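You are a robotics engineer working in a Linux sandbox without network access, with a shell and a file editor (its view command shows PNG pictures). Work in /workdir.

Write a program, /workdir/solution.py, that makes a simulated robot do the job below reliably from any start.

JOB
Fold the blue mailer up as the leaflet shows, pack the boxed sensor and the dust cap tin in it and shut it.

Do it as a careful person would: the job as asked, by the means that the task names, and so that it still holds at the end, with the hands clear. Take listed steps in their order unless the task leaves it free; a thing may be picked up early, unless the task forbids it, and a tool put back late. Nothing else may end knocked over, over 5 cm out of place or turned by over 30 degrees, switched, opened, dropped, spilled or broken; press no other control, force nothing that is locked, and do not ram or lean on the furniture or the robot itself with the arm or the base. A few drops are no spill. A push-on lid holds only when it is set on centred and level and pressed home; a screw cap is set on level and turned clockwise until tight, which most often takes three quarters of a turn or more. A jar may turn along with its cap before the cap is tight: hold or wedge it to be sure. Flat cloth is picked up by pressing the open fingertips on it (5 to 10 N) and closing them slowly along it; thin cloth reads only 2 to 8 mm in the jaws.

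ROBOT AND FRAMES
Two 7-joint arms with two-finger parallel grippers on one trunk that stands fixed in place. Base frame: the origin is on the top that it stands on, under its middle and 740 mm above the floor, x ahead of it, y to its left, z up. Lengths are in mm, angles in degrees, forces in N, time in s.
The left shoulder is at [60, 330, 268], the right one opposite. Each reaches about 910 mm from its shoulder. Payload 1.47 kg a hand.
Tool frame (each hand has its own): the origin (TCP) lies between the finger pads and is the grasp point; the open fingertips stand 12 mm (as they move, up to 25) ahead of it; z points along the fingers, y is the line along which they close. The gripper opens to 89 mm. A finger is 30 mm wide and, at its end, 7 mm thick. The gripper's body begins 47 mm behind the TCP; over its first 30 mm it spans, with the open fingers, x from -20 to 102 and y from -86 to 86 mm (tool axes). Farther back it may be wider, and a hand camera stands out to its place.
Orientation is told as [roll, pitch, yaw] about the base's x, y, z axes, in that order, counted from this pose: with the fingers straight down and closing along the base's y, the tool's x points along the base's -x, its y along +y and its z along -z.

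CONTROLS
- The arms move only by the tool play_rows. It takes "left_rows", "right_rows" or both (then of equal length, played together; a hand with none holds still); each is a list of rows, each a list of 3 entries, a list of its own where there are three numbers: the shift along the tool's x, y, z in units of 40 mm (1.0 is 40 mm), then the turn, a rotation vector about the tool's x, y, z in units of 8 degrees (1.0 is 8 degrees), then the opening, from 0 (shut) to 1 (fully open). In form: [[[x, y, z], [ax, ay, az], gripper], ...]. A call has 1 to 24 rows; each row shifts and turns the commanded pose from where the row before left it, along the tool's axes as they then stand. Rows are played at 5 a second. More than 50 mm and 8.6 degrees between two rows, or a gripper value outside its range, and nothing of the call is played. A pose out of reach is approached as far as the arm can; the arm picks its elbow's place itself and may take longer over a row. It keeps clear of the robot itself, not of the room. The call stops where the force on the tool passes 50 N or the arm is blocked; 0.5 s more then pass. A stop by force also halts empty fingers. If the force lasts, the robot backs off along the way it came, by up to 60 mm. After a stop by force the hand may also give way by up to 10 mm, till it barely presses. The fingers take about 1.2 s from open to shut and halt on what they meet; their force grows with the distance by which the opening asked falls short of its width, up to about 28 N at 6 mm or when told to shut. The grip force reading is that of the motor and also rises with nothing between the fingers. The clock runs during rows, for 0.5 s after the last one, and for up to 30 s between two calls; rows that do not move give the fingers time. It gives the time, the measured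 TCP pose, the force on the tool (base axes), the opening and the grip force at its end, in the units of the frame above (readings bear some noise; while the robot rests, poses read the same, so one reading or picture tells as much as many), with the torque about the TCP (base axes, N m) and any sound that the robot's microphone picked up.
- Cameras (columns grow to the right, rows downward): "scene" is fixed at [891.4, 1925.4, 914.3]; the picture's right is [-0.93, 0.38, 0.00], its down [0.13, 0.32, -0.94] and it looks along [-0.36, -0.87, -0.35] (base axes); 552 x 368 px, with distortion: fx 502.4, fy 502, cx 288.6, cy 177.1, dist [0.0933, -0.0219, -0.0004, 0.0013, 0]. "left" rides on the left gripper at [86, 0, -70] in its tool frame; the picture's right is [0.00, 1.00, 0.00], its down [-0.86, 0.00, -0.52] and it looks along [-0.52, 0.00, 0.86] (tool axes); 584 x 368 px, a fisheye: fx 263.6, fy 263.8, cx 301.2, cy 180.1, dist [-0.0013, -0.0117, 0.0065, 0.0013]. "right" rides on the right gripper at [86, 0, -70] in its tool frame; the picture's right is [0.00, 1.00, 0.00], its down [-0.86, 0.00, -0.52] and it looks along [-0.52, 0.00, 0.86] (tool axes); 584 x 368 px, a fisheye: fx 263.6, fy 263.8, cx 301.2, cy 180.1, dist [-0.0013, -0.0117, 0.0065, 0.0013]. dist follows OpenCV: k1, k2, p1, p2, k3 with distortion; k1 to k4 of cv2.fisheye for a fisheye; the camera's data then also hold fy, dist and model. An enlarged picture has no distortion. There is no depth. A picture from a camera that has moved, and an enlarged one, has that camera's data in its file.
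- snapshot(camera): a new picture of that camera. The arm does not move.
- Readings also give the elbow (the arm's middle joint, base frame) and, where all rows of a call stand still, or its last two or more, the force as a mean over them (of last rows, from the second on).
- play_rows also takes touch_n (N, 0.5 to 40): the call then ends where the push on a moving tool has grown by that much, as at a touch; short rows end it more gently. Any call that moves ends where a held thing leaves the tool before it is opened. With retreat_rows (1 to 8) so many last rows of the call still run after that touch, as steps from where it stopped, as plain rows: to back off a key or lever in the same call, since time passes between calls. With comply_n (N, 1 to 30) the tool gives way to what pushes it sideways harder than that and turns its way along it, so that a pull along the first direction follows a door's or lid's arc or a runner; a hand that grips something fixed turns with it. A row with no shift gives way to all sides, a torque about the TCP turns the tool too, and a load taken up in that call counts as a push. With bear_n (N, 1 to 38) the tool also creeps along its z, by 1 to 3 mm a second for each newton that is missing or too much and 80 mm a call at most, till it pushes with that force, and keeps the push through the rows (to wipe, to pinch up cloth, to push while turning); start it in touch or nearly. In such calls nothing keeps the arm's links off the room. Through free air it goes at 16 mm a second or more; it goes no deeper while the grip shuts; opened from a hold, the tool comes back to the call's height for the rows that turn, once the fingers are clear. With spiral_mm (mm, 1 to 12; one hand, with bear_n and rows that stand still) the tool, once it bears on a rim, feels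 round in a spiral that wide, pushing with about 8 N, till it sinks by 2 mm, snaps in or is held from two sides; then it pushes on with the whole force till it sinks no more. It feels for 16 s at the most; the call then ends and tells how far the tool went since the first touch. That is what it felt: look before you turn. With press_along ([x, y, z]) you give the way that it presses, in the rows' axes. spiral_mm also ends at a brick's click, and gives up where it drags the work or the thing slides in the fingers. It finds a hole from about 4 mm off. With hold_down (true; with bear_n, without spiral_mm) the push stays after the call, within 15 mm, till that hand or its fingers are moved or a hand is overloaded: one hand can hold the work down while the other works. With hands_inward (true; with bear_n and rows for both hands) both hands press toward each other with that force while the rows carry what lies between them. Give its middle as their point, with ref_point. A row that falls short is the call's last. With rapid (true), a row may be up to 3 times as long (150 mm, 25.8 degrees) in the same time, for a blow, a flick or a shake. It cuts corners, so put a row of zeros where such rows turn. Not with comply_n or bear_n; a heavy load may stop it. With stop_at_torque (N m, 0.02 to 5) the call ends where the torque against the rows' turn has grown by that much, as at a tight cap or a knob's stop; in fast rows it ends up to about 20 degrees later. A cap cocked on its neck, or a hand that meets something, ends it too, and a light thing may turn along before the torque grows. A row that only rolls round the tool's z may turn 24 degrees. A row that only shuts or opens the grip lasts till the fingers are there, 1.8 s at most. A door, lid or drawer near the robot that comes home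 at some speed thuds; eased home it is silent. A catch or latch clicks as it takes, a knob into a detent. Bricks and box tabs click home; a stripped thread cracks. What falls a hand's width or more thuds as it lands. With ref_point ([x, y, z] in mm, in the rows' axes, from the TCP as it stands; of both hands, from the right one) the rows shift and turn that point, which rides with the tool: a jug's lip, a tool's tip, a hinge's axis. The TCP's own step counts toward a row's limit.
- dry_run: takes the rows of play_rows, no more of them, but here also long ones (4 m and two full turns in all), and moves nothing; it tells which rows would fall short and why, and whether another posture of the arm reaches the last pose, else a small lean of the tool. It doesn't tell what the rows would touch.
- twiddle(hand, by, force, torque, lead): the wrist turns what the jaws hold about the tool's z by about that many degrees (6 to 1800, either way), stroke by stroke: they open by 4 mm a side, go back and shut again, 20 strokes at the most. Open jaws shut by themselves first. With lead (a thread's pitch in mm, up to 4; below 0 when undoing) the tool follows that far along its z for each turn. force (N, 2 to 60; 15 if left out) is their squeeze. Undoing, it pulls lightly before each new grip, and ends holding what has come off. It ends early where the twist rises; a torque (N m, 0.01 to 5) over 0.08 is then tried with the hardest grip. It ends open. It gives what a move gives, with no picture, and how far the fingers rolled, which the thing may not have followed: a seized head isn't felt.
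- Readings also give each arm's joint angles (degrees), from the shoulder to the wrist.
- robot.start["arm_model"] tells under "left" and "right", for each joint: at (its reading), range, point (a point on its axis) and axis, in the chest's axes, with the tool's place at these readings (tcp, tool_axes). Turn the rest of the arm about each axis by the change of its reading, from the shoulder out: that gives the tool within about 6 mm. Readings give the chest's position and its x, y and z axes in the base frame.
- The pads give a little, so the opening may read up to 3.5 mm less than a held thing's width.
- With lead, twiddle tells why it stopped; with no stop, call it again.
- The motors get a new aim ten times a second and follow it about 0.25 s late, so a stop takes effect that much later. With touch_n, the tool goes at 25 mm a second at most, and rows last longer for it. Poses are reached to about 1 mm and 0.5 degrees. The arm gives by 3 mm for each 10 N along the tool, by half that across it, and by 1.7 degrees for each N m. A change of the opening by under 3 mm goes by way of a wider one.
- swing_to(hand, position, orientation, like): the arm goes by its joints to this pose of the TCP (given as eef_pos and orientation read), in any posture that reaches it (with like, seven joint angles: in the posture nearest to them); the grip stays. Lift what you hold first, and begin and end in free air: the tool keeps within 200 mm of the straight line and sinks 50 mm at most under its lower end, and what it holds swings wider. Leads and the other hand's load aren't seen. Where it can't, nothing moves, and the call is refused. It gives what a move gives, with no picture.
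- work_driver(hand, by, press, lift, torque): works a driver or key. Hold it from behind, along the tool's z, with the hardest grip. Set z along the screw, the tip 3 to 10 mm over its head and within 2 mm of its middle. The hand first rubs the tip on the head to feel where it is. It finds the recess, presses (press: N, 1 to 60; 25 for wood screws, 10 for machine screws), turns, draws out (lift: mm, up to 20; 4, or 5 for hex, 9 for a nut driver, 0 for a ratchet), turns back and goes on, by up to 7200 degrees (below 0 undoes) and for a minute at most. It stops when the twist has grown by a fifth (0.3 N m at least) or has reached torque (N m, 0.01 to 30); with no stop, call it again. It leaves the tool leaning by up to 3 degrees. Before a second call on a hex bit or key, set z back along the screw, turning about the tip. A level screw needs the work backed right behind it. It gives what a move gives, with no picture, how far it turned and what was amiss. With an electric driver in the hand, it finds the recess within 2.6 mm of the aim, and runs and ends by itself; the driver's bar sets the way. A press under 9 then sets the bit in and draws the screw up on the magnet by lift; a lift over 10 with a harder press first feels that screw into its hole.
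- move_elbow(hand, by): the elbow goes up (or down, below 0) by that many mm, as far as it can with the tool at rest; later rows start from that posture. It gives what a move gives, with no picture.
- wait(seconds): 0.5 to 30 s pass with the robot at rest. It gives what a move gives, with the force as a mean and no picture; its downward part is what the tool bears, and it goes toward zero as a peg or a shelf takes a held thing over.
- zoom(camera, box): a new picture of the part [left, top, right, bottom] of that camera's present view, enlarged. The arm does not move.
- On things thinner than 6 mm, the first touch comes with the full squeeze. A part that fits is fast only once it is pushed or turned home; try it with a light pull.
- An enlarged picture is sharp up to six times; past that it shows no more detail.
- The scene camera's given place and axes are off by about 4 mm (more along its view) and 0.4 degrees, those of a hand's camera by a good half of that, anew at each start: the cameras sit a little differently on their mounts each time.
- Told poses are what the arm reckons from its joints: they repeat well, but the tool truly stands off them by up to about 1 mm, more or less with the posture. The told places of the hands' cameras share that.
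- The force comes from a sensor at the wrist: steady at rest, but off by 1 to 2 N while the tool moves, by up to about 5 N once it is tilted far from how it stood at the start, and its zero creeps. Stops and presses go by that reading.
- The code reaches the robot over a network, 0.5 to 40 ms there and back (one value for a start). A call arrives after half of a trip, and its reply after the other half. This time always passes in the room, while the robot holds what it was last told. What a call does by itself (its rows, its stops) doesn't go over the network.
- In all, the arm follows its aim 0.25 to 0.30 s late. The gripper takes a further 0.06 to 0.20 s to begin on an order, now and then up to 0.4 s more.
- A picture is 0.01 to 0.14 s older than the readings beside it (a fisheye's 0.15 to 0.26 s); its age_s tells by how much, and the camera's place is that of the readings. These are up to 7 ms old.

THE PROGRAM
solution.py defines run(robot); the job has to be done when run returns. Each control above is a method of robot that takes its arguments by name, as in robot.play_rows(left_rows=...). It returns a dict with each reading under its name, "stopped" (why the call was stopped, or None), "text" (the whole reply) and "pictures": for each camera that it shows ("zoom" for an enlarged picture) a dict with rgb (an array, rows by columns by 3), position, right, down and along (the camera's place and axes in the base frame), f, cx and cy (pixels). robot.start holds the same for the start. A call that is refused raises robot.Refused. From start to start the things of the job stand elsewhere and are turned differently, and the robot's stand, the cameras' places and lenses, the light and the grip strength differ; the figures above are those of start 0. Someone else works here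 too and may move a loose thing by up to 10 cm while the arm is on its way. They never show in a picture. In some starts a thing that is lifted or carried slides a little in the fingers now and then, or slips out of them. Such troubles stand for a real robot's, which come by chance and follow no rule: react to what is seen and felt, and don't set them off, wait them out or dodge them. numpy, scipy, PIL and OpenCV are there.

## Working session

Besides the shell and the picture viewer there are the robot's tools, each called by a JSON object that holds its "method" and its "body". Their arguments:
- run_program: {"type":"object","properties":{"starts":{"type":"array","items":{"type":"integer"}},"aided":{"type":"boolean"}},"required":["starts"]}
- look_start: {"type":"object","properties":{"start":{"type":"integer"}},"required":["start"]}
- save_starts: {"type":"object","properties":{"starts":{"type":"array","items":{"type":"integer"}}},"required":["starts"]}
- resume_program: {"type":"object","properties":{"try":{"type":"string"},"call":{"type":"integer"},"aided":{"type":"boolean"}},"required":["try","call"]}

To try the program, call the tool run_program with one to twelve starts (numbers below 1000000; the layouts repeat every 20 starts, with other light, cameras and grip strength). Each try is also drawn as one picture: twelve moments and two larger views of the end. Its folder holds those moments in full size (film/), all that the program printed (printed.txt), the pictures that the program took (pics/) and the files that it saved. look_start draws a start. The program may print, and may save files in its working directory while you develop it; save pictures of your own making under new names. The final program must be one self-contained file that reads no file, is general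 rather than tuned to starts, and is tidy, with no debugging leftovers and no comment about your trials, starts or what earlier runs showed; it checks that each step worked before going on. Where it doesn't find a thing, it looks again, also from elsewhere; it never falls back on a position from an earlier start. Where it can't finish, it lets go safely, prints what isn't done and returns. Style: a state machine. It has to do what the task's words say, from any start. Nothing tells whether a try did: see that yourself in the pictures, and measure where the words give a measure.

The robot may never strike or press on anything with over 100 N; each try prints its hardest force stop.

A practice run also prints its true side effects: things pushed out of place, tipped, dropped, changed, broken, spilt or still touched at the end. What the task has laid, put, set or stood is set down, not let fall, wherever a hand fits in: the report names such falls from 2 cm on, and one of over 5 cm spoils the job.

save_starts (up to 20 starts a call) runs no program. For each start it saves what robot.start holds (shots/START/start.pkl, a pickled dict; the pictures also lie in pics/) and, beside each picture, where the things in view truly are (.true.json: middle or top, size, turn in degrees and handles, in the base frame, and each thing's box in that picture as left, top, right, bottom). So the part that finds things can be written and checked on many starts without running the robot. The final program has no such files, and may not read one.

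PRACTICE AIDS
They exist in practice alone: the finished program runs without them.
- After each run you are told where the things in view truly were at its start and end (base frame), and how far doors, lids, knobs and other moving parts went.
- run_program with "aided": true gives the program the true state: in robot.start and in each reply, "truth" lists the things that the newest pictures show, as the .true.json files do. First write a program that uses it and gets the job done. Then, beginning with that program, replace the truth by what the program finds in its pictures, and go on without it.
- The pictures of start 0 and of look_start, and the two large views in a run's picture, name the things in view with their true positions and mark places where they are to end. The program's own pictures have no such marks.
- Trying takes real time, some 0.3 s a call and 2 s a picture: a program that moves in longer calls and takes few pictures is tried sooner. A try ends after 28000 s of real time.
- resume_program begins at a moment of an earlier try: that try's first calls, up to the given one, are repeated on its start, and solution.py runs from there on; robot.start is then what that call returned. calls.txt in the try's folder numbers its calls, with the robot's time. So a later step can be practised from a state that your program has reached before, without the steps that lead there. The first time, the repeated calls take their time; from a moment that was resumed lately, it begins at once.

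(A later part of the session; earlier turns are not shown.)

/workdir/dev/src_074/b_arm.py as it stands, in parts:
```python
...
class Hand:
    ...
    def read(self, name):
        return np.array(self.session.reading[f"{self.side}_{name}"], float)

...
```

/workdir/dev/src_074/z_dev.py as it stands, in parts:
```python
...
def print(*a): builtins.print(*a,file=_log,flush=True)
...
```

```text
truly, at the start (base frame, mm): blue mailer middle [97.0, -155.0, 2.0], turned -104.0 degrees; boxed sensor middle [315.0, 148.0, 10.0], turned 85.0 degrees; blue mailer inside top [101.0, -156.0, 3.0], turned -104.0 degrees; dust cap tin middle [279.0, -5.0, 9.0], turned -85.0 degrees; leaflet middle [567.0, -88.0, 133.0], turned -78.0 degrees; blue mailer left lid wing middle [283.0, -100.0, 2.0], turned to 0.0 degrees (shut 90.0, open 0.0); blue mailer left back ear middle [204.0, -70.0, 2.0], turned to 0.0 degrees (shut 90.0, open 0.0); blue mailer right lid wing middle [234.0, -293.0, 2.0], turned to 0.0 degrees (shut 90.0, open 0.0); blue mailer tuck flap middle [334.0, -216.0, 2.0], turned to -0.0 degrees (shut 90.0, open 0.0); blue mailer left inner wall middle [143.0, 25.0, 2.0], turned to 0.0 degrees (shut 90.0, open 0.0); blue mailer left wall top middle [135.0, -7.0, 2.0], turned to 0.0 degrees (shut 90.0, open 0.0); blue mailer lid middle [258.0, -196.0, 2.0], turned to -0.0 degrees (shut 90.0, open 0.0); blue mailer left outer wall middle [126.0, -40.0, 2.0], turned to -0.0 degrees (shut 90.0, open 0.0); blue mailer back wall middle [178.0, -176.0, 2.0], turned to -0.0 degrees (shut 90.0, open 0.0); blue mailer right back ear middle [150.0, -281.0, 2.0], turned to 0.0 degrees (shut 90.0, open 0.0)
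truly, at the end (base frame, mm): blue mailer middle [343.0, 225.0, 2.0], turned 123.0 degrees; blue mailer right wall top middle [297.0, 296.0, 63.0], turned to 81.4 degrees (shut 90.0, open 0.0); blue mailer right front ear middle [324.0, 314.0, 33.0], turned to 89.5 degrees (shut 90.0, open 0.0); blue mailer right outer wall middle [295.0, 299.0, 32.0], turned to 89.6 degrees (shut 90.0, open 0.0); blue mailer right lid wing middle [302.0, 287.0, 39.0], turned to 95.7 degrees (shut 90.0, open 0.0); blue mailer right inner wall middle [299.0, 293.0, 34.0], turned to 97.9 degrees (shut 90.0, open 0.0); blue mailer lid middle [343.0, 224.0, 61.0], turned to 90.3 degrees (shut 90.0, open 0.0); blue mailer tuck flap middle [386.0, 253.0, 33.0], turned to 89.1 degrees (shut 90.0, open 0.0); blue mailer front wall middle [391.0, 255.0, 32.0], turned to 84.5 degrees (shut 90.0, open 0.0); blue mailer back wall middle [299.0, 196.0, 32.0], turned to 91.3 degrees (shut 90.0, open 0.0)
truly, parts that move: blue mailer left lid wing turns from 90 (shut) to 0 (open) degrees: 0 at the start, 0 to 166.5 on the way, 97.7 at the end; blue mailer left back ear turns from 90 (shut) to 0 (open) degrees: 0 at the start, -25.1 to 145.9 on the way, 86.7 at the end; blue mailer right lid wing turns from 90 (shut) to 0 (open) degrees: 0 at the start, -16.6 to 163.1 on the way, 95.7 at the end; blue mailer tuck flap turns from 90 (shut) to 0 (open) degrees: -0 at the start, -0 to 114.2 on the way, 89.1 at the end; blue mailer left inner wall turns from 90 (shut) to 0 (open) degrees: 0 at the start, 0 to 109.2 on the way, 63.9 at the end; blue mailer left wall top turns from 90 (shut) to 0 (open) degrees: 0 at the start, 0 to 92.6 on the way, 51.3 at the end; blue mailer lid turns from 90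 (shut) to 0 (open) degrees: -0 at the start, -2.1 to 90.3 on the way, 90.3 at the end; blue mailer left outer wall turns from 90 (shut) to 0 (open) degrees: -0 at the start, -0 to 90.5 on the way, 39.9 at the end

start 90: the program ran to its end; ended at 1764 s after 1062 calls; force stops 0; side effects: none; picture: runs/074_start90/film.png
truly, at the start (base frame, mm): blue mailer middle [44.0, -161.0, 2.0], turned -167.0 degrees; boxed sensor middle [250.0, 42.0, 10.0], turned -131.0 degrees; blue mailer inside top [45.0, -165.0, 3.0], turned -167.0 degrees; dust cap tin middle [65.0, 183.0, 9.0], turned 28.0 degrees; leaflet middle [459.0, -83.0, 133.0], turned -101.0 degrees; blue mailer left inner wall middle [226.0, -120.0, 2.0], turned to 0.0 degrees (shut 90.0, open 0.0); blue mailer left wall top middle [193.0, -127.0, 2.0], turned to 0.0 degrees (shut 90.0, open 0.0); blue mailer left lid wing middle [178.0, -302.0, 2.0], turned to 0.0 degrees (shut 90.0, open 0.0); blue mailer left outer wall middle [160.0, -135.0, 2.0], turned to -0.0 degrees (shut 90.0, open 0.0); blue mailer tuck flap middle [99.0, -400.0, 2.0], turned to -0.0 degrees (shut 90.0, open 0.0); blue mailer left back ear middle [168.0, -218.0, 2.0], turned to 0.0 degrees (shut 90.0, open 0.0); blue mailer left front ear middle [132.0, -57.0, 2.0], turned to -0.0 degrees (shut 90.0, open 0.0)
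truly, at the end (base frame, mm): blue mailer right wall top middle [225.0, 338.0, 62.0], turned to 92.7 degrees (shut 90.0, open 0.0); blue mailer right front ear middle [251.0, 354.0, 31.0], turned to 89.5 degrees (shut 90.0, open 0.0); blue mailer right lid wing middle [229.0, 330.0, 38.0], turned to 93.4 degrees (shut 90.0, open 0.0); blue mailer right outer wall middle [223.0, 341.0, 32.0], turned to 89.6 degrees (shut 90.0, open 0.0); blue mailer right inner wall middle [227.0, 335.0, 32.0], turned to 86.6 degrees (shut 90.0, open 0.0); blue mailer lid middle [269.0, 265.0, 60.0], turned to 91.3 degrees (shut 90.0, open 0.0); blue mailer front wall middle [315.0, 293.0, 32.0], turned to 89.1 degrees (shut 90.0, open 0.0); blue mailer tuck flap middle [313.0, 292.0, 31.0], turned to 88.3 degrees (shut 90.0, open 0.0); blue mailer back wall middle [224.0, 238.0, 32.0], turned to 91.3 degrees (shut 90.0, open 0.0); blue mailer left wall top middle [313.0, 193.0, 62.0], turned to 92.6 degrees (shut 90.0, open 0.0); ball of twine middle [560.0, 510.0, 35.0], turned -90.0 degrees; blue mailer left lid wing middle [307.0, 201.0, 38.0], turned to 95.4 degrees (shut 90.0, open 0.0); blue mailer left front ear middle [339.0, 208.0, 31.0], turned to 89.5 degrees (shut 90.0, open 0.0); blue mailer left inner wall middle [311.0, 196.0, 32.0], turned to 86.7 degrees (shut 90.0, open 0.0); blue mailer left outer wall middle [315.0, 190.0, 32.0], turned to 89.6 degrees (shut 90.0, open 0.0)
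truly, parts that move: blue mailer left inner wall turns from 90 (shut) to 0 (open) degrees: 0 at the start, 0 to 109.6 on the way, 86.7 at the end; blue mailer left wall top turns from 90 (shut) to 0 (open) degrees: 0 at the start, 0 to 96.5 on the way, 92.6 at the end; blue mailer left lid wing turns from 90 (shut) to 0 (open) degrees: 0 at the start, 0 to 163.6 on the way, 95.4 at the end; blue mailer left outer wall turns from 90 (shut) to 0 (open) degrees: -0 at the start, -0.1 to 90.4 on the way, 89.6 at the end; blue mailer tuck flap turns from 90 (shut) to 0 (open) degrees: -0 at the start, -0 to 113.2 on the way, 88.3 at the end; blue mailer left back ear turns from 90 (shut) to 0 (open) degrees: 0 at the start, -27.8 to 148.3 on the way, 89.5 at the end; blue mailer left front ear turns from 90 (shut) to 0 (open) degrees: -0 at the start, -20.1 to 162.4 on the way, 89.5 at the end; blue mailer back wall turns from 90 (shut) to 0 (open) degrees: -0 at the start, -0 to 148 on the way, 91.3 at the end

start 99: the program ran to its end; ended at 1679 s after 994 calls; force stops 0; side effects: none; picture: runs/074_start99/film.png
truly, at the start (base frame, mm): blue mailer middle [97.0, -155.0, 2.0], turned -104.0 degrees; boxed sensor middle [315.0, 148.0, 10.0], turned 85.0 degrees; blue mailer inside top [101.0, -156.0, 3.0], turned -104.0 degrees; dust cap tin middle [279.0, -5.0, 9.0], turned -85.0 degrees; leaflet middle [567.0, -88.0, 133.0], turned -78.0 degrees; blue mailer tuck flap middle [334.0, -216.0, 2.0], turned to -0.0 degrees (shut 90.0, open 0.0); blue mailer right lid wing middle [234.0, -293.0, 2.0], turned to 0.0 degrees (shut 90.0, open 0.0); blue mailer left lid wing middle [283.0, -100.0, 2.0], turned to 0.0 degrees (shut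 90.0, open 0.0); blue mailer lid middle [258.0, -196.0, 2.0], turned to -0.0 degrees (shut 90.0, open 0.0); blue mailer left back ear middle [204.0, -70.0, 2.0], turned to 0.0 degrees (shut 90.0, open 0.0); blue mailer right back ear middle [150.0, -281.0, 2.0], turned to 0.0 degrees (shut 90.0, open 0.0); blue mailer left inner wall middle [143.0, 25.0, 2.0], turned to 0.0 degrees (shut 90.0, open 0.0); blue mailer left wall top middle [135.0, -7.0, 2.0], turned to 0.0 degrees (shut 90.0, open 0.0); blue mailer back wall middle [178.0, -176.0, 2.0], turned to -0.0 degrees (shut 90.0, open 0.0); blue mailer left outer wall middle [126.0, -40.0, 2.0], turned to -0.0 degrees (shut 90.0, open 0.0)
truly, at the end (base frame, mm): blue mailer right wall top middle [282.0, 276.0, 63.0], turned to 86.2 degrees (shut 90.0, open 0.0); blue mailer right front ear middle [308.0, 292.0, 31.0], turned to 89.5 degrees (shut 90.0, open 0.0); blue mailer right outer wall middle [281.0, 279.0, 32.0], turned to 89.6 degrees (shut 90.0, open 0.0); blue mailer right lid wing middle [287.0, 267.0, 38.0], turned to 95.5 degrees (shut 90.0, open 0.0); blue mailer right inner wall middle [284.0, 273.0, 33.0], turned to 93.1 degrees (shut 90.0, open 0.0); blue mailer lid middle [326.0, 203.0, 60.0], turned to 91.2 degrees (shut 90.0, open 0.0); blue mailer front wall middle [372.0, 231.0, 32.0], turned to 89.1 degrees (shut 90.0, open 0.0); blue mailer tuck flap middle [370.0, 229.0, 31.0], turned to 88.4 degrees (shut 90.0, open 0.0); blue mailer back wall middle [281.0, 176.0, 32.0], turned to 91.3 degrees (shut 90.0, open 0.0)
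truly, parts that move: blue mailer tuck flap turns from 90 (shut) to 0 (open) degrees: -0 at the start, -0 to 114.9 on the way, 88.4 at the end; blue mailer right lid wing turns from 90 (shut) to 0 (open) degrees: 0 at the start, -26.1 to 162.9 on the way, 95.5 at the end; blue mailer left lid wing turns from 90 (shut) to 0 (open) degrees: 0 at the start, 0 to 166.7 on the way, 97.7 at the end; blue mailer lid turns from 90 (shut) to 0 (open) degrees: -0 at the start, -1.4 to 91.2 on the way, 91.2 at the end; blue mailer left back ear turns from 90 (shut) to 0 (open) degrees: 0 at the start, -24 to 148.3 on the way, 89.5 at the end; blue mailer right back ear turns from 90 (shut) to 0 (open) degrees: 0 at the start, -24 to 155.2 on the way, 89.5 at the end; blue mailer left inner wall turns from 90 (shut) to 0 (open) degrees: 0 at the start, -0.1 to 109.6 on the way, 99.1 at the end; blue mailer left wall top turns from 90 (shut) to 0 (open) degrees: 0 at the start, 0 to 90.9 on the way, 80.1 at the end

start 40: the program ran to its end; ended at 745 s after 455 calls; force stops 0; side effects: none; picture: runs/074_start40/film.png
truly, at the start (base frame, mm): blue mailer middle [199.0, 81.0, 2.0], turned 126.0 degrees; boxed sensor middle [225.0, -218.0, 10.0], turned -41.0 degrees; blue mailer inside top [196.0, 79.0, 3.0], turned 126.0 degrees; dust cap tin middle [240.0, -320.0, 9.0], turned -59.0 degrees; blue mailer left front ear middle [330.0, 42.0, 2.0], turned to -0.0 degrees (shut 90.0, open 0.0); blue mailer left inner wall middle [309.0, -69.0, 2.0], turned to 0.0 degrees (shut 90.0, open 0.0); blue mailer left wall top middle [289.0, -42.0, 2.0], turned to 0.0 degrees (shut 90.0, open 0.0); blue mailer left outer wall middle [269.0, -15.0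, 2.0], turned to -0.0 degrees (shut 90.0, open 0.0); blue mailer front wall middle [267.0, 131.0, 2.0], turned to 0.0 degrees (shut 90.0, open 0.0); blue mailer left back ear middle [196.0, -55.0, 2.0], turned to 0.0 degrees (shut 90.0, open 0.0); blue mailer right front ear middle [203.0, 218.0, 2.0], turned to -0.0 degrees (shut 90.0, open 0.0); blue mailer back wall middle [131.0, 32.0, 2.0], turned to -0.0 degrees (shut 90.0, open 0.0)
truly, at the end (base frame, mm): blue mailer right wall top middle [231.0, 159.0, 62.0], turned to 91.2 degrees (shut 90.0, open 0.0); blue mailer right front ear middle [257.0, 175.0, 31.0], turned to 89.5 degrees (shut 90.0, open 0.0)
truly, parts that move: blue mailer left front ear turns from 90 (shut) to 0 (open) degrees: -0 at the start, -19.3 to 157.2 on the way, 89.5 at the end; blue mailer left inner wall turns from 90 (shut) to 0 (open) degrees: 0 at the start, 0 to 109.1 on the way, 86.4 at the end; blue mailer left wall top turns from 90 (shut) to 0 (open) degrees: 0 at the start, 0 to 97.2 on the way, 92.9 at the end; blue mailer left outer wall turns from 90 (shut) to 0 (open) degrees: -0 at the start, -2.5 to 90.4 on the way, 89.6 at the end; blue mailer front wall turns from 90 (shut) to 0 (open) degrees: 0 at the start, 0 to 144.9 on the way, 89.1 at the end; blue mailer left back ear turns from 90 (shut) to 0 (open) degrees: 0 at the start, -26.1 to 152.9 on the way, 89.5 at the end; blue mailer right front ear turns from 90 (shut) to 0 (open) degrees: -0 at the start, -19.3 to 155.4 on the way, 89.5 at the end; blue mailer back wall turns from 90 (shut) to 0 (open) degrees: -0 at the start, -0 to 147.2 on the way, 91.3 at the end

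start 42: the program ran to its end; ended at 821 s after 495 calls; force stops 0; side effects: none; picture: runs/074_start42/film.png
truly, at the start (base frame, mm): blue mailer middle [224.0, 203.0, 2.0], turned 41.0 degrees; boxed sensor middle [146.0, -41.0, 10.0], turned 140.0 degrees; blue mailer inside top [221.0, 206.0, 3.0], turned 41.0 degrees; dust cap tin middle [209.0, -164.0, 9.0], turned -14.0 degrees; blue mailer right inner wall middle [364.0, 326.0, 2.0], turned to 0.0 degrees (shut 90.0, open 0.0); blue mailer right wall top middle [339.0, 304.0, 2.0], turned to 0.0 degrees (shut 90.0, open 0.0); blue mailer right outer wall middle [313.0, 282.0, 2.0], turned to -0.0 degrees (shut 90.0, open 0.0); blue mailer right front ear middle [360.0, 212.0, 2.0], turned to -0.0 degrees (shut 90.0, open 0.0); blue mailer front wall middle [279.0, 140.0, 2.0], turned to 0.0 degrees (shut 90.0, open 0.0); blue mailer right back ear middle [251.0, 337.0, 2.0], turned to 0.0 degrees (shut 90.0, open 0.0); blue mailer left front ear middle [196.0, 70.0, 2.0], turned to -0.0 degrees (shut 90.0, open 0.0); blue mailer right lid wing middle [189.0, 394.0, 2.0], turned to 0.0 degrees (shut 90.0, open 0.0); blue mailer back wall middle [168.0, 267.0, 2.0], turned to -0.0 degrees (shut 90.0, open 0.0); blue mailer lid middle [114.0, 329.0, 2.0], turned to -0.0 degrees (shut 90.0, open 0.0); blue mailer left outer wall middle [134.0, 125.0, 2.0], turned to -0.0 degrees (shut 90.0, open 0.0); blue mailer left wall top middle [108.0, 103.0, 2.0], turned to 0.0 degrees (shut 90.0, open 0.0)
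truly, at the end (base frame, mm): blue mailer middle [270.0, 85.0, 2.0], turned 119.0 degrees; blue mailer right wall top middle [228.0, 159.0, 62.0], turned to 92.4 degrees (shut 90.0, open 0.0); blue mailer right front ear middle [255.0, 174.0, 31.0], turned to 89.5 degrees (shut 90.0, open 0.0)
truly, parts that move: blue mailer right inner wall turns from 90 (shut) to 0 (open) degrees: 0 at the start, 0 to 108.9 on the way, 86.9 at the end; blue mailer right wall top turns from 90 (shut) to 0 (open) degrees: 0 at the start, -0.7 to 97.3 on the way, 92.4 at the end; blue mailer right outer wall turns from 90 (shut) to 0 (open) degrees: -0 at the start, -0 to 90.4 on the way, 89.6 at the end; blue mailer right front ear turns from 90 (shut) to 0 (open) degrees: -0 at the start, -19.2 to 157.7 on the way, 89.5 at the end; blue mailer front wall turns from 90 (shut) to 0 (open) degrees: 0 at the start, 0 to 144.9 on the way, 89.1 at the end; blue mailer right back ear turns from 90 (shut) to 0 (open) degrees: 0 at the start, -27.5 to 159.7 on the way, 89.5 at the end; blue mailer left front ear turns from 90 (shut) to 0 (open) degrees: -0 at the start, -19.2 to 157.5 on the way, 89.5 at the end; blue mailer right lid wing turns from 90 (shut) to 0 (open) degrees: 0 at the start, -8.5 to 164.2 on the way, 96.3 at the end

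start 44: the program ran to its end; ended at 754 s after 448 calls; force stops 0; side effects: none; picture: runs/074_start44/film.png
truly, at the start (base frame, mm): blue mailer middle [285.0, 76.0, 2.0], turned 58.0 degrees; boxed sensor middle [101.0, -189.0, 10.0], turned 11.0 degrees; blue mailer inside top [281.0, 78.0, 3.0], turned 58.0 degrees; dust cap tin middle [199.0, -334.0, 9.0], turned -92.0 degrees; blue mailer right front ear middle [412.0, 125.0, 2.0], turned to -0.0 degrees (shut 90.0, open 0.0); blue mailer front wall middle [356.0, 32.0, 2.0], turned to 0.0 degrees (shut 90.0, open 0.0); blue mailer right outer wall middle [347.0, 177.0, 2.0], turned to -0.0 degrees (shut 90.0, open 0.0); blue mailer right wall top middle [365.0, 206.0, 2.0], turned to 0.0 degrees (shut 90.0, open 0.0); blue mailer left front ear middle [298.0, -60.0, 2.0], turned to -0.0 degrees (shut 90.0, open 0.0); blue mailer right inner wall middle [382.0, 234.0, 2.0], turned to 0.0 degrees (shut 90.0, open 0.0); blue mailer left outer wall middle [222.0, -26.0, 2.0], turned to -0.0 degrees (shut 90.0, open 0.0); blue mailer right back ear middle [271.0, 211.0, 2.0], turned to 0.0 degrees (shut 90.0, open 0.0); blue mailer back wall middle [213.0, 120.0, 2.0], turned to -0.0 degrees (shut 90.0, open 0.0); blue mailer left wall top middle [204.0, -54.0, 2.0], turned to 0.0 degrees (shut 90.0, open 0.0); blue mailer left inner wall middle [187.0, -83.0, 2.0], turned to 0.0 degrees (shut 90.0, open 0.0); blue mailer left back ear middle [157.0, 27.0, 2.0], turned to 0.0 degrees (shut 90.0, open 0.0)
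truly, at the end (base frame, mm): blue mailer middle [309.0, 420.0, 2.0], turned -158.0 degrees; blue mailer inside top [310.0, 416.0, 3.0], turned -158.0 degrees; blue mailer tuck flap middle [317.0, 398.0, 167.0], turned to 85.8 degrees (shut 90.0, open 0.0); blue mailer right lid wing middle [251.0, 363.0, 114.0], turned to 94.7 degrees (shut 90.0, open 0.0); blue mailer front wall middle [288.0, 469.0, 32.0], turned to 90.2 degrees (shut 90.0, open 0.0); blue mailer right wall top middle [230.0, 387.0, 63.0], turned to 86.7 degrees (shut 90.0, open 0.0); blue mailer lid middle [329.0, 371.0, 114.0], turned to 3.7 degrees (shut 90.0, open 0.0); blue mailer left lid wing middle [390.0, 420.0, 114.0], turned to 94.3 degrees (shut 90.0, open 0.0); blue mailer right outer wall middle [227.0, 386.0, 32.0], turned to 89.5 degrees (shut 90.0, open 0.0); blue mailer left inner wall middle [399.0, 457.0, 60.0], turned to 71.7 degrees (shut 90.0, open 0.0); blue mailer left outer wall middle [409.0, 461.0, 25.0], turned to 48.7 degrees (shut 90.0, open 0.0); blue mailer back wall middle [329.0, 370.0, 32.0], turned to 88.8 degrees (shut 90.0, open 0.0)
truly, parts that move: blue mailer right front ear turns from 90 (shut) to 0 (open) degrees: -0 at the start, -17.5 to 159.2 on the way, 89.5 at the end; blue mailer front wall turns from 90 (shut) to 0 (open) degrees: 0 at the start, 0 to 144.3 on the way, 90.2 at the end; blue mailer right outer wall turns from 90 (shut) to 0 (open) degrees: -0 at the start, -0 to 90.4 on the way, 89.5 at the end; blue mailer right wall top turns from 90 (shut) to 0 (open) degrees: 0 at the start, -0.6 to 89.7 on the way, 86.7 at the end; blue mailer left front ear turns from 90 (shut) to 0 (open) degrees: -0 at the start, -17.5 to 163 on the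 way, 93.3 at the end; blue mailer right inner wall turns from 90 (shut) to 0 (open) degrees: 0 at the start, 0 to 110 on the way, 92.6 at the end; blue mailer left outer wall turns from 90 (shut) to 0 (open) degrees: -0 at the start, -0 to 90.4 on the way, 48.7 at the end; blue mailer right back ear turns from 90 (shut) to 0 (open) degrees: 0 at the start, -27.8 to 149 on the way, 89.5 at the end

start 47: the program ran to its end; ended at 782 s after 470 calls; force stops 0; side effects: none; picture: runs/074_start47/film.png
truly, at the start (base frame, mm): blue mailer middle [325.0, 239.0, 2.0], turned 129.0 degrees; boxed sensor middle [319.0, -157.0, 10.0], turned 97.0 degrees; blue mailer inside top [322.0, 236.0, 3.0], turned 129.0 degrees; dust cap tin middle [347.0, 10.0, 9.0], turned -101.0 degrees; blue mailer front wall middle [391.0, 291.0, 2.0], turned to 0.0 degrees (shut 90.0, open 0.0); blue mailer left inner wall middle [442.0, 94.0, 2.0], turned to 0.0 degrees (shut 90.0, open 0.0); blue mailer right front ear middle [322.0, 375.0, 2.0], turned to -0.0 degrees (shut 90.0, open 0.0); blue mailer left wall top middle [421.0, 120.0, 2.0], turned to -0.0 degrees (shut 90.0, open 0.0); blue mailer left front ear middle [458.0, 206.0, 2.0], turned to -0.0 degrees (shut 90.0, open 0.0); blue mailer left outer wall middle [400.0, 146.0, 2.0], turned to -0.0 degrees (shut 90.0, open 0.0); blue mailer left back ear middle [329.0, 103.0, 2.0], turned to 0.0 degrees (shut 90.0, open 0.0); blue mailer left lid wing middle [258.0, 57.0, 2.0], turned to 0.0 degrees (shut 90.0, open 0.0); blue mailer right outer wall middle [251.0, 332.0, 2.0], turned to -0.0 degrees (shut 90.0, open 0.0); blue mailer right wall top middle [230.0, 358.0, 2.0], turned to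 0.0 degrees (shut 90.0, open 0.0); blue mailer right inner wall middle [209.0, 384.0, 2.0], turned to 0.0 degrees (shut 90.0, open 0.0); blue mailer back wall middle [260.0, 186.0, 2.0], turned to -0.0 degrees (shut 90.0, open 0.0)
truly, at the end (base frame, mm): blue mailer middle [272.0, 84.0, 2.0], turned 121.0 degrees; blue mailer right wall top middle [228.0, 157.0, 62.0], turned to 92.5 degrees (shut 90.0, open 0.0); blue mailer right front ear middle [254.0, 173.0, 31.0], turned to 89.5 degrees (shut 90.0, open 0.0)
truly, parts that move: blue mailer front wall turns from 90 (shut) to 0 (open) degrees: 0 at the start, 0 to 144.2 on the way, 89.1 at the end; blue mailer left inner wall turns from 90 (shut) to 0 (open) degrees: 0 at the start, 0 to 109 on the way, 86.7 at the end; blue mailer right front ear turns from 90 (shut) to 0 (open) degrees: -0 at the start, -17.5 to 153.5 on the way, 89.5 at the end; blue mailer left wall top turns from 90 (shut) to 0 (open) degrees: -0 at the start, -0 to 98.1 on the way, 92.6 at the end; blue mailer left front ear turns from 90 (shut) to 0 (open) degrees: -0 at the start, -17.5 to 160.4 on the way, 89.5 at the end; blue mailer left outer wall turns from 90 (shut) to 0 (open) degrees: -0 at the start, -0 to 90.4 on the way, 89.6 at the end; blue mailer left back ear turns from 90 (shut) to 0 (open) degrees: 0 at the start, -27.8 to 151 on the way, 89.5 at the end; blue mailer left lid wing turns from 90 (shut) to 0 (open) degrees: 0 at the start, -0.1 to 163 on the way, 95.7 at the end

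start 53: the program ran to its end; ended at 823 s after 501 calls; force stops 1, the hardest at 50 N; side effects: none; picture: runs/074_start53/film.png
truly, at the start (base frame, mm): blue mailer middle [205.0, 85.0, 2.0], turned 107.0 degrees; boxed sensor middle [188.0, -208.0, 10.0], turned 163.0 degrees; blue mailer inside top [202.0, 84.0, 3.0], turned 107.0 degrees; dust cap tin middle [101.0, -92.0, 11.0], turned -47.0 degrees; blue mailer front wall middle [285.0, 110.0, 2.0], turned to -0.0 degrees (shut 90.0, open 0.0); blue mailer left front ear middle [317.0, 6.0, 2.0], turned to -0.0 degrees (shut 90.0, open 0.0); blue mailer left inner wall middle [261.0, -93.0, 2.0], turned to 0.0 degrees (shut 90.0, open 0.0); blue mailer right front ear middle [252.0, 213.0, 2.0], turned to -0.0 degrees (shut 90.0, open 0.0); blue mailer left wall top middle [251.0, -61.0, 2.0], turned to 0.0 degrees (shut 90.0, open 0.0); blue mailer left outer wall middle [241.0, -29.0, 2.0], turned to 0.0 degrees (shut 90.0, open 0.0); blue mailer right outer wall middle [170.0, 198.0, 2.0], turned to -0.0 degrees (shut 90.0, open 0.0); blue mailer right wall top middle [160.0, 231.0, 2.0], turned to 0.0 degrees (shut 90.0, open 0.0); blue mailer left back ear middle [159.0, -43.0, 2.0], turned to 0.0 degrees (shut 90.0, open 0.0); blue mailer right inner wall middle [150.0, 263.0, 2.0], turned to 0.0 degrees (shut 90.0, open 0.0); blue mailer back wall middle [125.0, 60.0, 2.0], turned to -0.0 degrees (shut 90.0, open 0.0); blue mailer right back ear middle [94.0, 164.0, 2.0], turned to 0.0 degrees (shut 90.0, open 0.0)
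truly, at the end (base frame, mm): blue mailer middle [290.0, 440.0, 2.0], turned -160.0 degrees; blue mailer tuck flap middle [300.0, 412.0, 168.0], turned to 85.1 degrees (shut 90.0, open 0.0); blue mailer right lid wing middle [231.0, 381.0, 114.0], turned to 94.4 degrees (shut 90.0, open 0.0); blue mailer front wall middle [271.0, 490.0, 32.0], turned to 90.2 degrees (shut 90.0, open 0.0); blue mailer right inner wall middle [200.0, 407.0, 62.0], turned to 71.3 degrees (shut 90.0, open 0.0); blue mailer lid middle [309.0, 386.0, 114.0], turned to 4.0 degrees (shut 90.0, open 0.0); blue mailer left lid wing middle [372.0, 433.0, 114.0], turned to 95.4 degrees (shut 90.0, open 0.0); blue mailer right wall top middle [172.0, 396.0, 53.0], turned to 46.4 degrees (shut 90.0, open 0.0); blue mailer left wall top middle [370.0, 469.0, 63.0], turned to 87.4 degrees (shut 90.0, open 0.0); blue mailer right outer wall middle [189.0, 403.0, 26.0], turned to 51.7 degrees (shut 90.0, open 0.0); blue mailer right back ear middle [221.0, 381.0, 32.0], turned to 89.9 degrees (shut 90.0, open 0.0); blue mailer left outer wall middle [373.0, 470.0, 32.0], turned to 89.5 degrees (shut 90.0, open 0.0); blue mailer back wall middle [309.0, 388.0, 32.0], turned to 86.4 degrees (shut 90.0, open 0.0); blue mailer left back ear middle [381.0, 439.0, 32.0], turned to 89.4 degrees (shut 90.0, open 0.0)
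truly, parts that move: blue mailer front wall turns from 90 (shut) to 0 (open) degrees: -0 at the start, -0 to 144.4 on the way, 90.2 at the end; blue mailer left front ear turns from 90 (shut) to 0 (open) degrees: -0 at the start, -18 to 162 on the way, 89.5 at the end; blue mailer left inner wall turns from 90 (shut) to 0 (open) degrees: 0 at the start, 0 to 109.9 on the way, 91.9 at the end; blue mailer right front ear turns from 90 (shut) to 0 (open) degrees: -0 at the start, -18 to 163.2 on the way, 93.4 at the end; blue mailer left wall top turns from 90 (shut) to 0 (open) degrees: 0 at the start, 0 to 94.4 on the way, 87.4 at the end; blue mailer left outer wall turns from 90 (shut) to 0 (open) degrees: 0 at the start, -2.5 to 90.4 on the way, 89.5 at the end; blue mailer right outer wall turns from 90 (shut) to 0 (open) degrees: -0 at the start, -0 to 90.5 on the way, 51.7 at the end; blue mailer right wall top turns from 90 (shut) to 0 (open) degrees: 0 at the start, -0.8 to 96.1 on the way, 46.4 at the end

start 74: the program ran to its end; ended at 918 s after 568 calls; force stops 1, the hardest at 50 N; side effects: none; picture: runs/074_start74/film.png
truly, at the start (base frame, mm): blue mailer middle [147.0, 163.0, 2.0], turned 59.0 degrees; boxed sensor middle [189.0, -192.0, 10.0], turned 147.0 degrees; blue mailer inside top [144.0, 165.0, 3.0], turned 59.0 degrees; dust cap tin middle [99.0, 9.0, 12.0], turned 115.0 degrees; blue mailer right inner wall middle [243.0, 323.0, 2.0], turned to 0.0 degrees (shut 90.0, open 0.0); blue mailer front wall middle [219.0, 121.0, 2.0], turned to 0.0 degrees (shut 90.0, open 0.0); blue mailer right wall top middle [226.0, 295.0, 2.0], turned to 0.0 degrees (shut 90.0, open 0.0); blue mailer right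 front ear middle [274.0, 214.0, 2.0], turned to -0.0 degrees (shut 90.0, open 0.0); blue mailer right outer wall middle [208.0, 266.0, 2.0], turned to -0.0 degrees (shut 90.0, open 0.0); blue mailer left front ear middle [163.0, 28.0, 2.0], turned to -0.0 degrees (shut 90.0, open 0.0); blue mailer right back ear middle [132.0, 299.0, 2.0], turned to 0.0 degrees (shut 90.0, open 0.0)
truly, at the end (base frame, mm): blue mailer right wall top middle [229.0, 157.0, 62.0], turned to 92.6 degrees (shut 90.0, open 0.0); blue mailer right front ear middle [255.0, 172.0, 31.0], turned to 89.5 degrees (shut 90.0, open 0.0)
truly, parts that move: blue mailer right inner wall turns from 90 (shut) to 0 (open) degrees: 0 at the start, 0 to 107.7 on the way, 86.7 at the end; blue mailer front wall turns from 90 (shut) to 0 (open) degrees: 0 at the start, 0 to 144.7 on the way, 89.1 at the end; blue mailer right wall top turns from 90 (shut) to 0 (open) degrees: 0 at the start, -0.7 to 97.3 on the way, 92.6 at the end; blue mailer right front ear turns from 90 (shut) to 0 (open) degrees: -0 at the start, -18.8 to 161.8 on the way, 89.5 at the end; blue mailer right outer wall turns from 90 (shut) to 0 (open) degrees: -0 at the start, -0 to 90.5 on the way, 89.6 at the end; blue mailer left front ear turns from 90 (shut) to 0 (open) degrees: -0 at the start, -18.8 to 158.3 on the way, 89.5 at the end; blue mailer right back ear turns from 90 (shut) to 0 (open) degrees: 0 at the start, -27.8 to 154.6 on the way, 89.5 at the end; blue mailer back wall turns from 90 (shut) to 0 (open) degrees: -0 at the start, -0 to 147.8 on the way, 91.3 at the end
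```

```bash
cd /workdir; for n in 44 53; do echo "#### $n"; awk '/== fold the left ears/{p=1} p' runs/074_start$n/log.txt | grep -v 'item\|held thing' | cut -c1-210; done
```

```text
#### 44
== fold the left ears call163 t271.3 real589
  L18 t273 [296. 106. 181.] err[ 1.1 -2.  -0.1] ag0.83 o77842 d0.3 
  L19 t289 [297. 106. 181.] err[ 0.4 -2.5 -0. ] ag0.91 o75359 d0.3 fe--1/-6
  L20 t301 [259.  29. 110.] err[ 0.8 -0.6  0.2] ag0.83 o82967 d0.3 f92/90 b82/82
    carry ('left', (55, 1), np.True_)
  L21 t330 [258.  28. 110.] err[ 0.8  0.8 -0.2] ag0.77 o134869 d0.3 b76/76 be+-14/-13 fe-90/94 be-91/85
== lock the left wall call195 t329.8 real731
  L22 t377 [258.  27. 110.] err[-0.8  0.9 -0.4] ag0.44 o113277 d0.6 b87/86 be-85/90 o-3/90 t-0/70 i-0/108
  L23 t377 [258.  28. 110.] err[ 0.3  0.9 -0.3] ag0.65 o126905 d0.4 be-91/90 o-90/90 t-42/70 i-58/108
  L24 t377 [258.  28. 110.] err[ 0.2  0.9 -0.3] ag0.63 o126831 d0.4 t-91/70 i-88/108
== fold the right ears call225 t377.2 real866
  L25 t384 [259.  29. 110.] err[0.8 0.1 0.2] ag0.67 o111083 d0.4 fe-90/90 t-39/70 i-58/108
  L26 t398 [259.  29. 110.] err[ 1.3 -0.7  0.3] ag0.85 o64737 d0.3 t-50/70
  L27 t408 [262. -29.  70.] err[ 2.2 -0.3  0.2] ag0.76 o54366 d0.3 b82/86 be+-6 t-56/70
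    carry ('right', (-55, -1), np.True_)
  L28 t436 [261. -29.  71.] err[1.9 0.8 0.8] ag0.69 o106819 d0.4 fe+90/92 be+91/86
== lock the right wall call259 t436.3 real1008
    heard 461.2  click, click
== pack the sensor call281 t470.7 real1087
  L29 t475 [252. -30.  69.] err[-1.5  1.3  0. ] ag0.81 o97387 d0.6 f86/90 fe+90/90 be+90/89 o+88/90 t+91/88 i+88/92 o-55 t-68/53 i-49/62
  L30 t502 [253. -28.  69.] err[ 0.7  1.2 -0.2] ag0.84 o34130 d0.7 f90/90 b80/84 be-90/85 o-55/52
  L31 t511 [251. -33.  69.] err[ 0.9  1.8 -0.3] ag0.78 o66309 d0.6 be-90/81 o-46 t-64/52 i-54/64
  L32 t521 [251. -34.  69.] err[ 0.9  1.7 -0.3] ag0.82 o64117 d0.5 o-47/49
== pack the tin call317 t521.2 real1163
  L33 t523 [251. -33.  69.] err[ 1.   1.7 -0.3] ag0.80 o64094 d0.5 
  L34 t538 [251. -34.  68.] err[ 0.9  1.4 -0.7] ag0.78 o47733 d0.5 t-57/52 i-60/64
  L35 t549 [251. -33.  69.] err[ 1.4  1.8 -0.3] ag0.80 o57577 d0.5 l11/0
== fold the right wing call340 t549.1 real1206
  L36 t551 [251. -33.  69.] err[ 1.1  1.9 -0.2] ag0.75 o57645 d0.6 
  L37 t557 [252. -34.  69.] err[ 1.3  0.7 -0.1] ag0.78 o66034 d0.6 b75/84
  L38 t566 [271. -80.  60.] err[ 1.5 -1.3 -0.1] ag0.80 o58698 d0.8 
  L39 t570 [269. -80.  60.] err[0.4 1.2 0.4] ag0.84 o69744 d0.4 b81/84 l6/0 o-51/49
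    carry ('right', (0, -1), np.True_)
== fold the tuck flap call368 t591.7 real1323
  L40 t596 [268. -81.  60.] err[-0.2  0.9 -0.2] ag0.83 o65246 d0.3 b89/90 w+94/95 o-46/49 t-62
  L41 t612 [267. -81.  60.] err[-1.   1.6 -0.1] ag0.91 o57486 d0.3 l1/-1 o-51 t-71 i-48/64
  L42 t624 [273.  82. 120.] err[ 0.7 -1.1 -0.2] ag0.88 o50915 d1.5 be-90/86
  L43 t628 [270.  81. 120.] err[0.3 0.9 0.1] ag0.74 o59494 d1.3 t-66 i-43/64
    carry ('left', (0, 1), np.True_)
== fold the left wing call400 t648.9 real1457
== check the flaps call406 t666.6 real1506
  L44 t683 [271.  82. 120.] err[ 1.  -0.6 -0.1] ag0.94 o17722 d0.4 t50/52 t-66/55 i-52/64 w-100/96
== shut the lid call415 t682.6 real1537
  L45 t694 [272.  82. 120.] err[ 0.9 -1.1 -0.1] ag0.83 o33500 d0.5 w+99/95
  L46 t702 [273.  87. 123.] err[ 2.6 -0.5 -0.1] ag0.92 o50301 d0.7 
    heard 720.8  thud
  L47 t731 [273.  83. 120.] err[159.3 298.8 -82.1] ag0.00 o-8504 d20.0 l90/4 t90/86 fe-90/93 t-66/48 i-51/72
  L48 t731 [273.  83. 120.] err[159.3 298.8 -82.1] ag0.00 o-8838 d20.0 l72/4 t100/86
  L49 t731 [277.  83. 119.] err[156.1 300.7 -82.6] ag0.00 o-9376 d19.9 l47/4 t65/86
  L50 t731 [283.  92. 120.] err[147.1 294.1 -81.6] ag0.01 o-10625 d15.8 l24/4
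  L51 t731 [287.  68. 121.] err[152.1 318.7 -81.1] ag0.01 o-11290 d15.6 l13/4
  L52 t731 [273.  83. 120.] err[159.3 298.8 -82.1] ag0.00 o-8504 d30.0 l90/4 t90/86
  L53 t731 [273.  83. 120.] err[159.3 298.8 -82.1] ag0.00 o-8838 d30.0 l72/4 t100/86
  L54 t731 [297. 388. 135.] err[ 22.8  25.4 -67.3] ag0.07 o5026 d1.4 l46/4 t65/86 o-81
  L55 t731 [305. 103. 118.] err[122.1 292.3 -83.9] ag0.03 o-10099 d13.7 l24/4 o-49
  L56 t731 [331.  70. 121.] err[111.3 333.  -81.3] ag0.02 o-10806 d22.2 l11/4 t58/86
  L57 t731 [273.  83. 120.] err[159.3 298.8 -82.1] ag0.00 o-8504 d70.0 l90/4 t90/86
  L58 t731 [273.  83. 120.] err[159.3 298.8 -82.1] ag0.00 o-8838 d70.0 l72/4 t100/86
  L59 t731 [336. 431.  23.] err[ -29.4    0.1 -179. ] ag0.51 o10139 d1.3 f96/90 l30/4 t56/86 o+83/90 o-54
  L60 t731 [316. 103. 121.] err[112.3 296.9 -81.3] ag0.02 o-10361 d17.0 l23/4 t68/86 o+91/90 o-49
  L61 t731 [376. 110. 124.] err[ 54.4 312.5 -78. ] ag0.02 o-11366 d26.8 l5/4 t57/86
  L62 t749 [325. 430.  22.] err[-18.2  -3.1 179.9] ag0.63 o22352 d0.9 b93/89 l22/4 t67/86 o+74 o-55/49
Could not shut the lid: the lid does not stay shut.
== shut the lid call446 t749.2 real1655
Could not shut the lid: the right hand cannot reach its work.
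== shut the lid call448 t754.2 real1659
Could not shut the lid: the right hand cannot reach its work.
== shut the lid call448 t754.2 real1659
Could not shut the lid: the right hand cannot reach its work.
Not done: shut the lid.
end t 754.2 real 1659
#### 53
== fold the left ears call182 t294.1 real612
  L20 t296 [295. 100. 181.] err[-0.5  2.2  0. ] ag0.78 o76339 d0.4 
  L21 t311 [296. 101. 181.] err[-1.6  0.7 -0.1] ag0.82 o74569 d0.5 fe--6/-6
  L22 t323 [262.  31. 110.] err[-1.6 -2.1 -0. ] ag0.83 o82220 d0.3 f92/90 b86/85 l3/1
    carry ('left', (55, 1), np.True_)
  L23 t353 [261.  30. 110.] err[-1.8 -0.4 -0.1] ag0.69 o131696 d0.2 b80/77 fe-90/94 be-89/85
== lock the left wall call214 t352.7 real758
    heard 387.4  click, click
== fold the right ears call238 t396.7 real878
  L24 t401 [260.  31. 110.] err[-0.5  0.4  0.1] ag0.47 o108335 d0.5 b86/85 be+-12 fe-90/90 be-90/89 o-90/90 t-91/88 i-88/92
  L25 t401 [263.  29. 110.] err[-3.9 -1.7 -0. ] ag0.49 o107835 d0.3 b82/85
  L26 t401 [263.  29. 110.] err[-3.9 -1.7 -0. ] ag0.48 o107868 d0.3 
  L27 t415 [260.  31. 110.] err[-0.7 -0.   0.4] ag0.82 o38298 d0.5 
  L28 t422 [260.  31. 110.] err[-1.   0.6  0.2] ag0.80 o59322 d0.3 f88/90
  L29 t431 [260. -31.  70.] err[-1.8 -0.2 -0.1] ag0.76 o47509 d0.4 l7/1 be+-5
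    carry ('right', (-55, -1), np.True_)
  L30 t459 [260. -30.  70.] err[-0.9  0.2  0. ] ag0.68 o100488 d0.3 fe+90/94 be+92/90
== lock the right wall call277 t459.3 real1011
  L31 t499 [260. -30.  70.] err[-1.2 -0.2 -0.1] ag0.45 o77341 d0.4 l2/1 o+3/90 t+0/70 i+0/108
  L32 t499 [260. -30.  70.] err[-1.5 -0.2 -0.1] ag0.70 o90242 d0.3 o+88/90 t+43/70 i+58/108
  L33 t499 [260. -30.  70.] err[-1.4 -0.2 -0.1] ag0.65 o90218 d0.3 t+91/70 i+88/108
== pack the sensor call304 t499.2 real1111
  L34 t506 [260. -30.  70.] err[-1.8  0.8 -0.1] ag0.75 o88289 d0.4 b86 fe+90/90 t+42/70 i+58/108
  L35 t528 [261. -29.  70.] err[-0.2  0.1 -0.3] ag0.80 o32011 d0.4 f92/90 b81/86 o+96 t+37/70 i+49/108
  L36 t537 [261. -29.  70.] err[-0.4  0.4 -0.2] ag0.80 o56018 d0.6 l7/1 o+90 t+32/70
  L37 t547 [261. -29.  70.] err[ 0.3 -0.6 -0.2] ag0.80 o53947 d0.6 t+37/70
== pack the tin call339 t547.3 real1176
  L38 t549 [261. -29.  70.] err[ 0.4 -0.5 -0.2] ag0.81 o53924 d0.7 
  L39 t554 [262. -30.  71.] err[-0.2 -2.1  0.8] ag0.82 o23426 d0.7 
  L40 t568 [261. -29.  70.] err[ 0.2 -1.1  0.4] ag0.81 o34389 d0.6 
  L41 t579 [261. -30.  70.] err[-0.5 -0.8 -0. ] ag0.77 o49016 d0.6 l12/1
== fold the right wing call367 t579.4 real1222
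  L42 t581 [261. -30.  70.] err[-0.4 -0.8 -0.1] ag0.75 o48968 d0.6 
  L43 t586 [260. -28.  70.] err[ 0.6 -0.1  0. ] ag0.77 o20794 d0.8 l8/1
  L44 t592 [259. -28.  70.] err[ 0.2  1.2 -0.2] ag0.71 o56039 d0.7 
  L45 t601 [272. -81.  60.] err[ 0.1 -0.8  0.1] ag0.80 o42355 d0.8 o+96/90
  L46 t605 [271. -80.  60.] err[0.8 0.4 0.2] ag0.57 o50453 d0.7 b86/86 l2
    carry ('right', (0, -1), np.True_)
== fold the tuck flap call401 t626.0 real1347
  L47 t630 [271. -78.  60.] err[2.8 1.  0. ] ag0.62 o54966 d1.0 b92 l-3/-1 o+74/52 t+42/55 i+56/64 w+105/95 o-86/90
  L48 t644 [271. -81.  60.] err[-0.1 -0.9  0.3] ag0.94 o20866 d0.5 b91/90 o+52 t+56/55 i+60/64
  L49 t655 [271. -82.  60.] err[-0.1 -1.4  0. ] ag0.86 o63408 d0.3 t+60 o-91/90
  L50 t665 [271.  81. 120.] err[-0.2 -1.5  0.1] ag0.80 o62670 d0.8 w+98
  L51 t670 [267.  79. 121.] err[-0.5  3.3  0.7] ag0.81 o68277 d0.4 w+93
    carry ('left', (0, 1), np.True_)
== fold the left wing call438 t689.5 real1492
== check the flaps call444 t707.3 real1549
  L52 t724 [271.  79. 120.] err[-1.5 -1.4  0.3] ag0.94 o17295 d0.4 t52/54 w+99/95 w-100/97
== shut the lid call453 t723.6 real1586
  L53 t735 [269.  79. 121.] err[-1.   0.1  0.8] ag0.87 o29833 d0.4 l2/-0
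  L54 t743 [273.  83. 122.] err[-0.1 -1.8 -0.1] ag0.70 o42087 d0.8 o+47 t+67
    heard 762.4  thud
  L55 t772 [271.  80. 121.] err[140.8 331.7 -79.2] ag0.00 o-8659 d20.0 b88/86 l90/4 t90/85 t+67/46 i+61/71
  L56 t772 [271.  80. 121.] err[140.8 331.7 -79.2] ag0.00 o-9066 d20.0 l72/4 t100/85
  L57 t772 [271.  80. 121.] err[140.8 331.7 -79.2] ag0.00 o-9860 d20.0 l45/4 t65/85
  L58 t772 [270.  84. 121.] err[140.4 327.2 -79.1] ag0.01 o-11170 d17.1 l19/4
  L59 t772 [314.  75. 124.] err[102.  351.  -76.4] ag0.01 o-11042 d16.4 t56/85
  L60 t772 [271.  80. 121.] err[140.8 331.7 -79.2] ag0.00 o-8659 d30.0 l90/4 t90/85
  L61 t772 [271.  80. 121.] err[140.8 331.7 -79.2] ag0.00 o-9066 d30.0 l72/4 t100/85
  L62 t772 [271.  80. 121.] err[140.8 331.7 -79.2] ag0.00 o-9860 d30.0 l45/4 t65/85
  L63 t772 [279.  98. 118.] err[127.  317.5 -81.7] ag0.01 o-10726 d16.7 l21/4
  L64 t772 [360.  98.  94.] err[  51.2  345.3 -105.8] ag0.04 o-8571 d17.2 l14/4 t54/85
  L65 t772 [271.  80. 121.] err[140.8 331.7 -79.2] ag0.00 o-8659 d70.0 l90/4 t90/85
  L66 t772 [271.  80. 121.] err[140.8 331.7 -79.2] ag0.00 o-9066 d70.0 l72/4 t100/85
  L67 t772 [271.  80. 121.] err[140.8 331.7 -79.2] ag0.00 o-9860 d70.0 l45/4 t65/85
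  L68 t772 [285. 106. 122.] err[119.1 311.7 -78.2] ag0.02 o-10948 d20.3 l22/4
  L69 t772 [390.  63.  92.] err[  35.2  388.8 -108. ] ag0.03 o-8843 d12.2 l3/4 t55/85
Could not shut the lid: the mailer is not seen as it should be.
== shut the lid call480 t772.3 real1683
  L70 t795 [271.  80. 121.] err[140.8 331.7 -79.2] ag0.00 o-22089 d4.0 
  L71 t795 [271.  80. 121.] err[140.8 331.7 -79.2] ag0.00 o-22089 d30.0 
  L72 t795 [271.  80. 121.] err[140.8 331.7 -79.2] ag0.00 o-22089 d70.0 
  L73 t805 [273.  81. 121.] err[138.8 331.3 -79.2] ag0.00 o-24857 d4.0 
  L74 t805 [299. 420. 164.] err[ -2.1  21.5 -35.6] ag0.35 o8791 d3.1 o+53/52
  L75 t805 [292. 441. 200.] err[-2.6 -0.1 -0.1] ag0.95 o9825 d1.2 t+62/46 i+56/71
Could not shut the lid: the mailer has been moved.
== shut the lid call493 t811.5 real1739
Could not shut the lid: the right hand cannot reach its work.
== shut the lid call497 t818.3 real1750
Could not shut the lid: the right hand cannot reach its work.
Not done: shut the lid.
end t 823.5 real 1757
```

```bash
cd /workdir; cat > /tmp/lk.py <<'E'
import glob,re,sys
for d in sorted(glob.glob('/workdir/runs/0[67]*_start*')):
    try: L=open(d+'/log.txt').read().split('\n')
    except: continue
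    out=[]
    for i,l in enumerate(L):
        if l.startswith('== lock'):
            pre=[x for x in L[:i] if x.startswith('  L')]
            if not pre: continue
            m=re.search(r'err\[(.*?)\]',pre[-1]); j=i+1; cl=0; t0=float(re.search(r' t([\d.]+)',l).group(1)); ts=[]; tr=''
            while j<len(L) and not L[j].startswith('=='):
                if 'heard' in L[j] and 'click' in L[j]: ts.append(f"{float(L[j].split()[1])-t0:.0f}x{L[j].count('click')}")
                if L[j].startswith('Could'): tr='TROUBLE'
                j+=1
            out.append(f"{l.split()[3][0]} [{' '.join(m.group(1).split()) if m else ''}] {','.join(ts) or 'NONE'}{tr}")
    if out and int(d.split('/')[-1][:3])>=66: print(d.split('/')[-1],' | '.join(out))
E
python3 /tmp/lk.py; diff <(sed -n '/def seat_tabs/,/def pack(/p' dev/src_068/e_job.py) <(sed -n '/def seat_tabs/,/def pack(/p' src/e_job.py); diff <(sed -n '/def squeeze_path/,/def sideways/p' dev/src_068/d_paths.py) <(sed -n '/def squeeze_path/,/def sideways/p' src/d_paths.py)
```

```text
068_start20 l [-0.1 -0.2 -0.2] 34x2 | r [0.5 0.3 0.] 25x2
068_start26 l [-2. 0.7 -0.3] 34x2 | r [1.4 0.9 0.2] 25x2
068_start31 l [0.6 0.4 0.3] 35x2 | r [1.9 2. 0.9] 24x2
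068_start33 l [-2.4 0.6 -0.4] 30x2 | r [-0. 0.4 -0.3] 26x2
068_start36 l [-1.8 -0.1 -0.4] 35x2 | r [-1.1 0.8 0.2] 24x2
068_start38 l [-1.8 1.1 -0.3] 33x2 | r [-0.2 -0. -0.1] 26x2
068_start41 l [-0.7 1. -0.2] 34x2 | r [-1.2 1.6 -0.2] 29x2
068_start43 l [-1.6 1.9 -0.1] 34x2 | r [0.4 1. -0.3] 27x2
068_start48 l [0.7 0.2 -0.1] 35x2 | r [1.5 1.4 0.6] 26x2
068_start49 l [-1.9 0.8 -0.2] 32x2 | r [-0.3 1.3 -0.1] 27x2
068_start52 l [-1.7 0.1 -0.6] 34x2 | r [-0.7 1.4 0.2] 26x2
068_start54 l [1.7 -0.6 0.2] 34x2 | r [-0.2 1.7 0.5] NONETROUBLE | r [-0.7 1. 0.9] 49x2
073_start0 l [-1.5 0. -0.2] 37x2 | r [1.8 0.3 0.6] 26x2
073_start10 l [-2.3 0. -0.1] 33x2 | r [-0.6 -1.2 -0.2] 29x2
073_start14 l [0.3 0.1 0.2] 34x2 | r [2.1 1.8 0.5] 23x2
073_start19 l [-1.6 -0. -0.3] 38x2 | r [-0.4 0.2 -0.1] NONETROUBLE | r [-0.2 -0.2 0.] 59x2
073_start30 l [-0.9 0.1 -0.7] 34x2 | r [1.9 0.4 -0.] 27x2
074_start40 l [0.2 0.9 -0.5] 32x2 | r [2.2 0.5 -0.4] 28x2
074_start42 l [-2.4 0.6 0.3] 33x2 | r [-0.1 0.9 -0.1] 30x2
074_start44 l [0.8 0.8 -0.2] NONE | r [1.9 0.8 0.8] 25x2
074_start47 l [-0.2 -0.1 -0.4] 35x2 | r [1.2 2. -0.9] 30x2
074_start50 l [-0.2 0.7 0.2] NONE | r [0.3 0.2 0.1] 35x2
074_start53 l [-1.8 -0.4 -0.1] 35x2 | r [-0.9 0.2 0.] NONE
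074_start59 l [-1.2 -0.8 0.8] 34x2 | r [0.3 -1.6 0.3] 24x2
074_start74 l [-1.5 0.3 -0.1] NONETROUBLE | l [-1.5 0.3 -0.1] 65x2 | r [0.4 1. 0.2] 26x2
074_start79 l [-1.1 -1.3 -0.5] NONE | r [0.9 1.3 0.3] 31x2
074_start90 l [0.1 1.3 -0.3] 35x2 | r [-1.4 1.3 -0.4] 27x2
074_start99 l [-0.9 -0.4 0.1] NONETROUBLE | l [-1.8 -0.2 0.4] NONETROUBLE | l [-1.3 -1.5 0.4] NONETROUBLE | l [-0.6 -0.1 0.3] 67x2 | r [-0.1 0.3 0.7] 26x2
```

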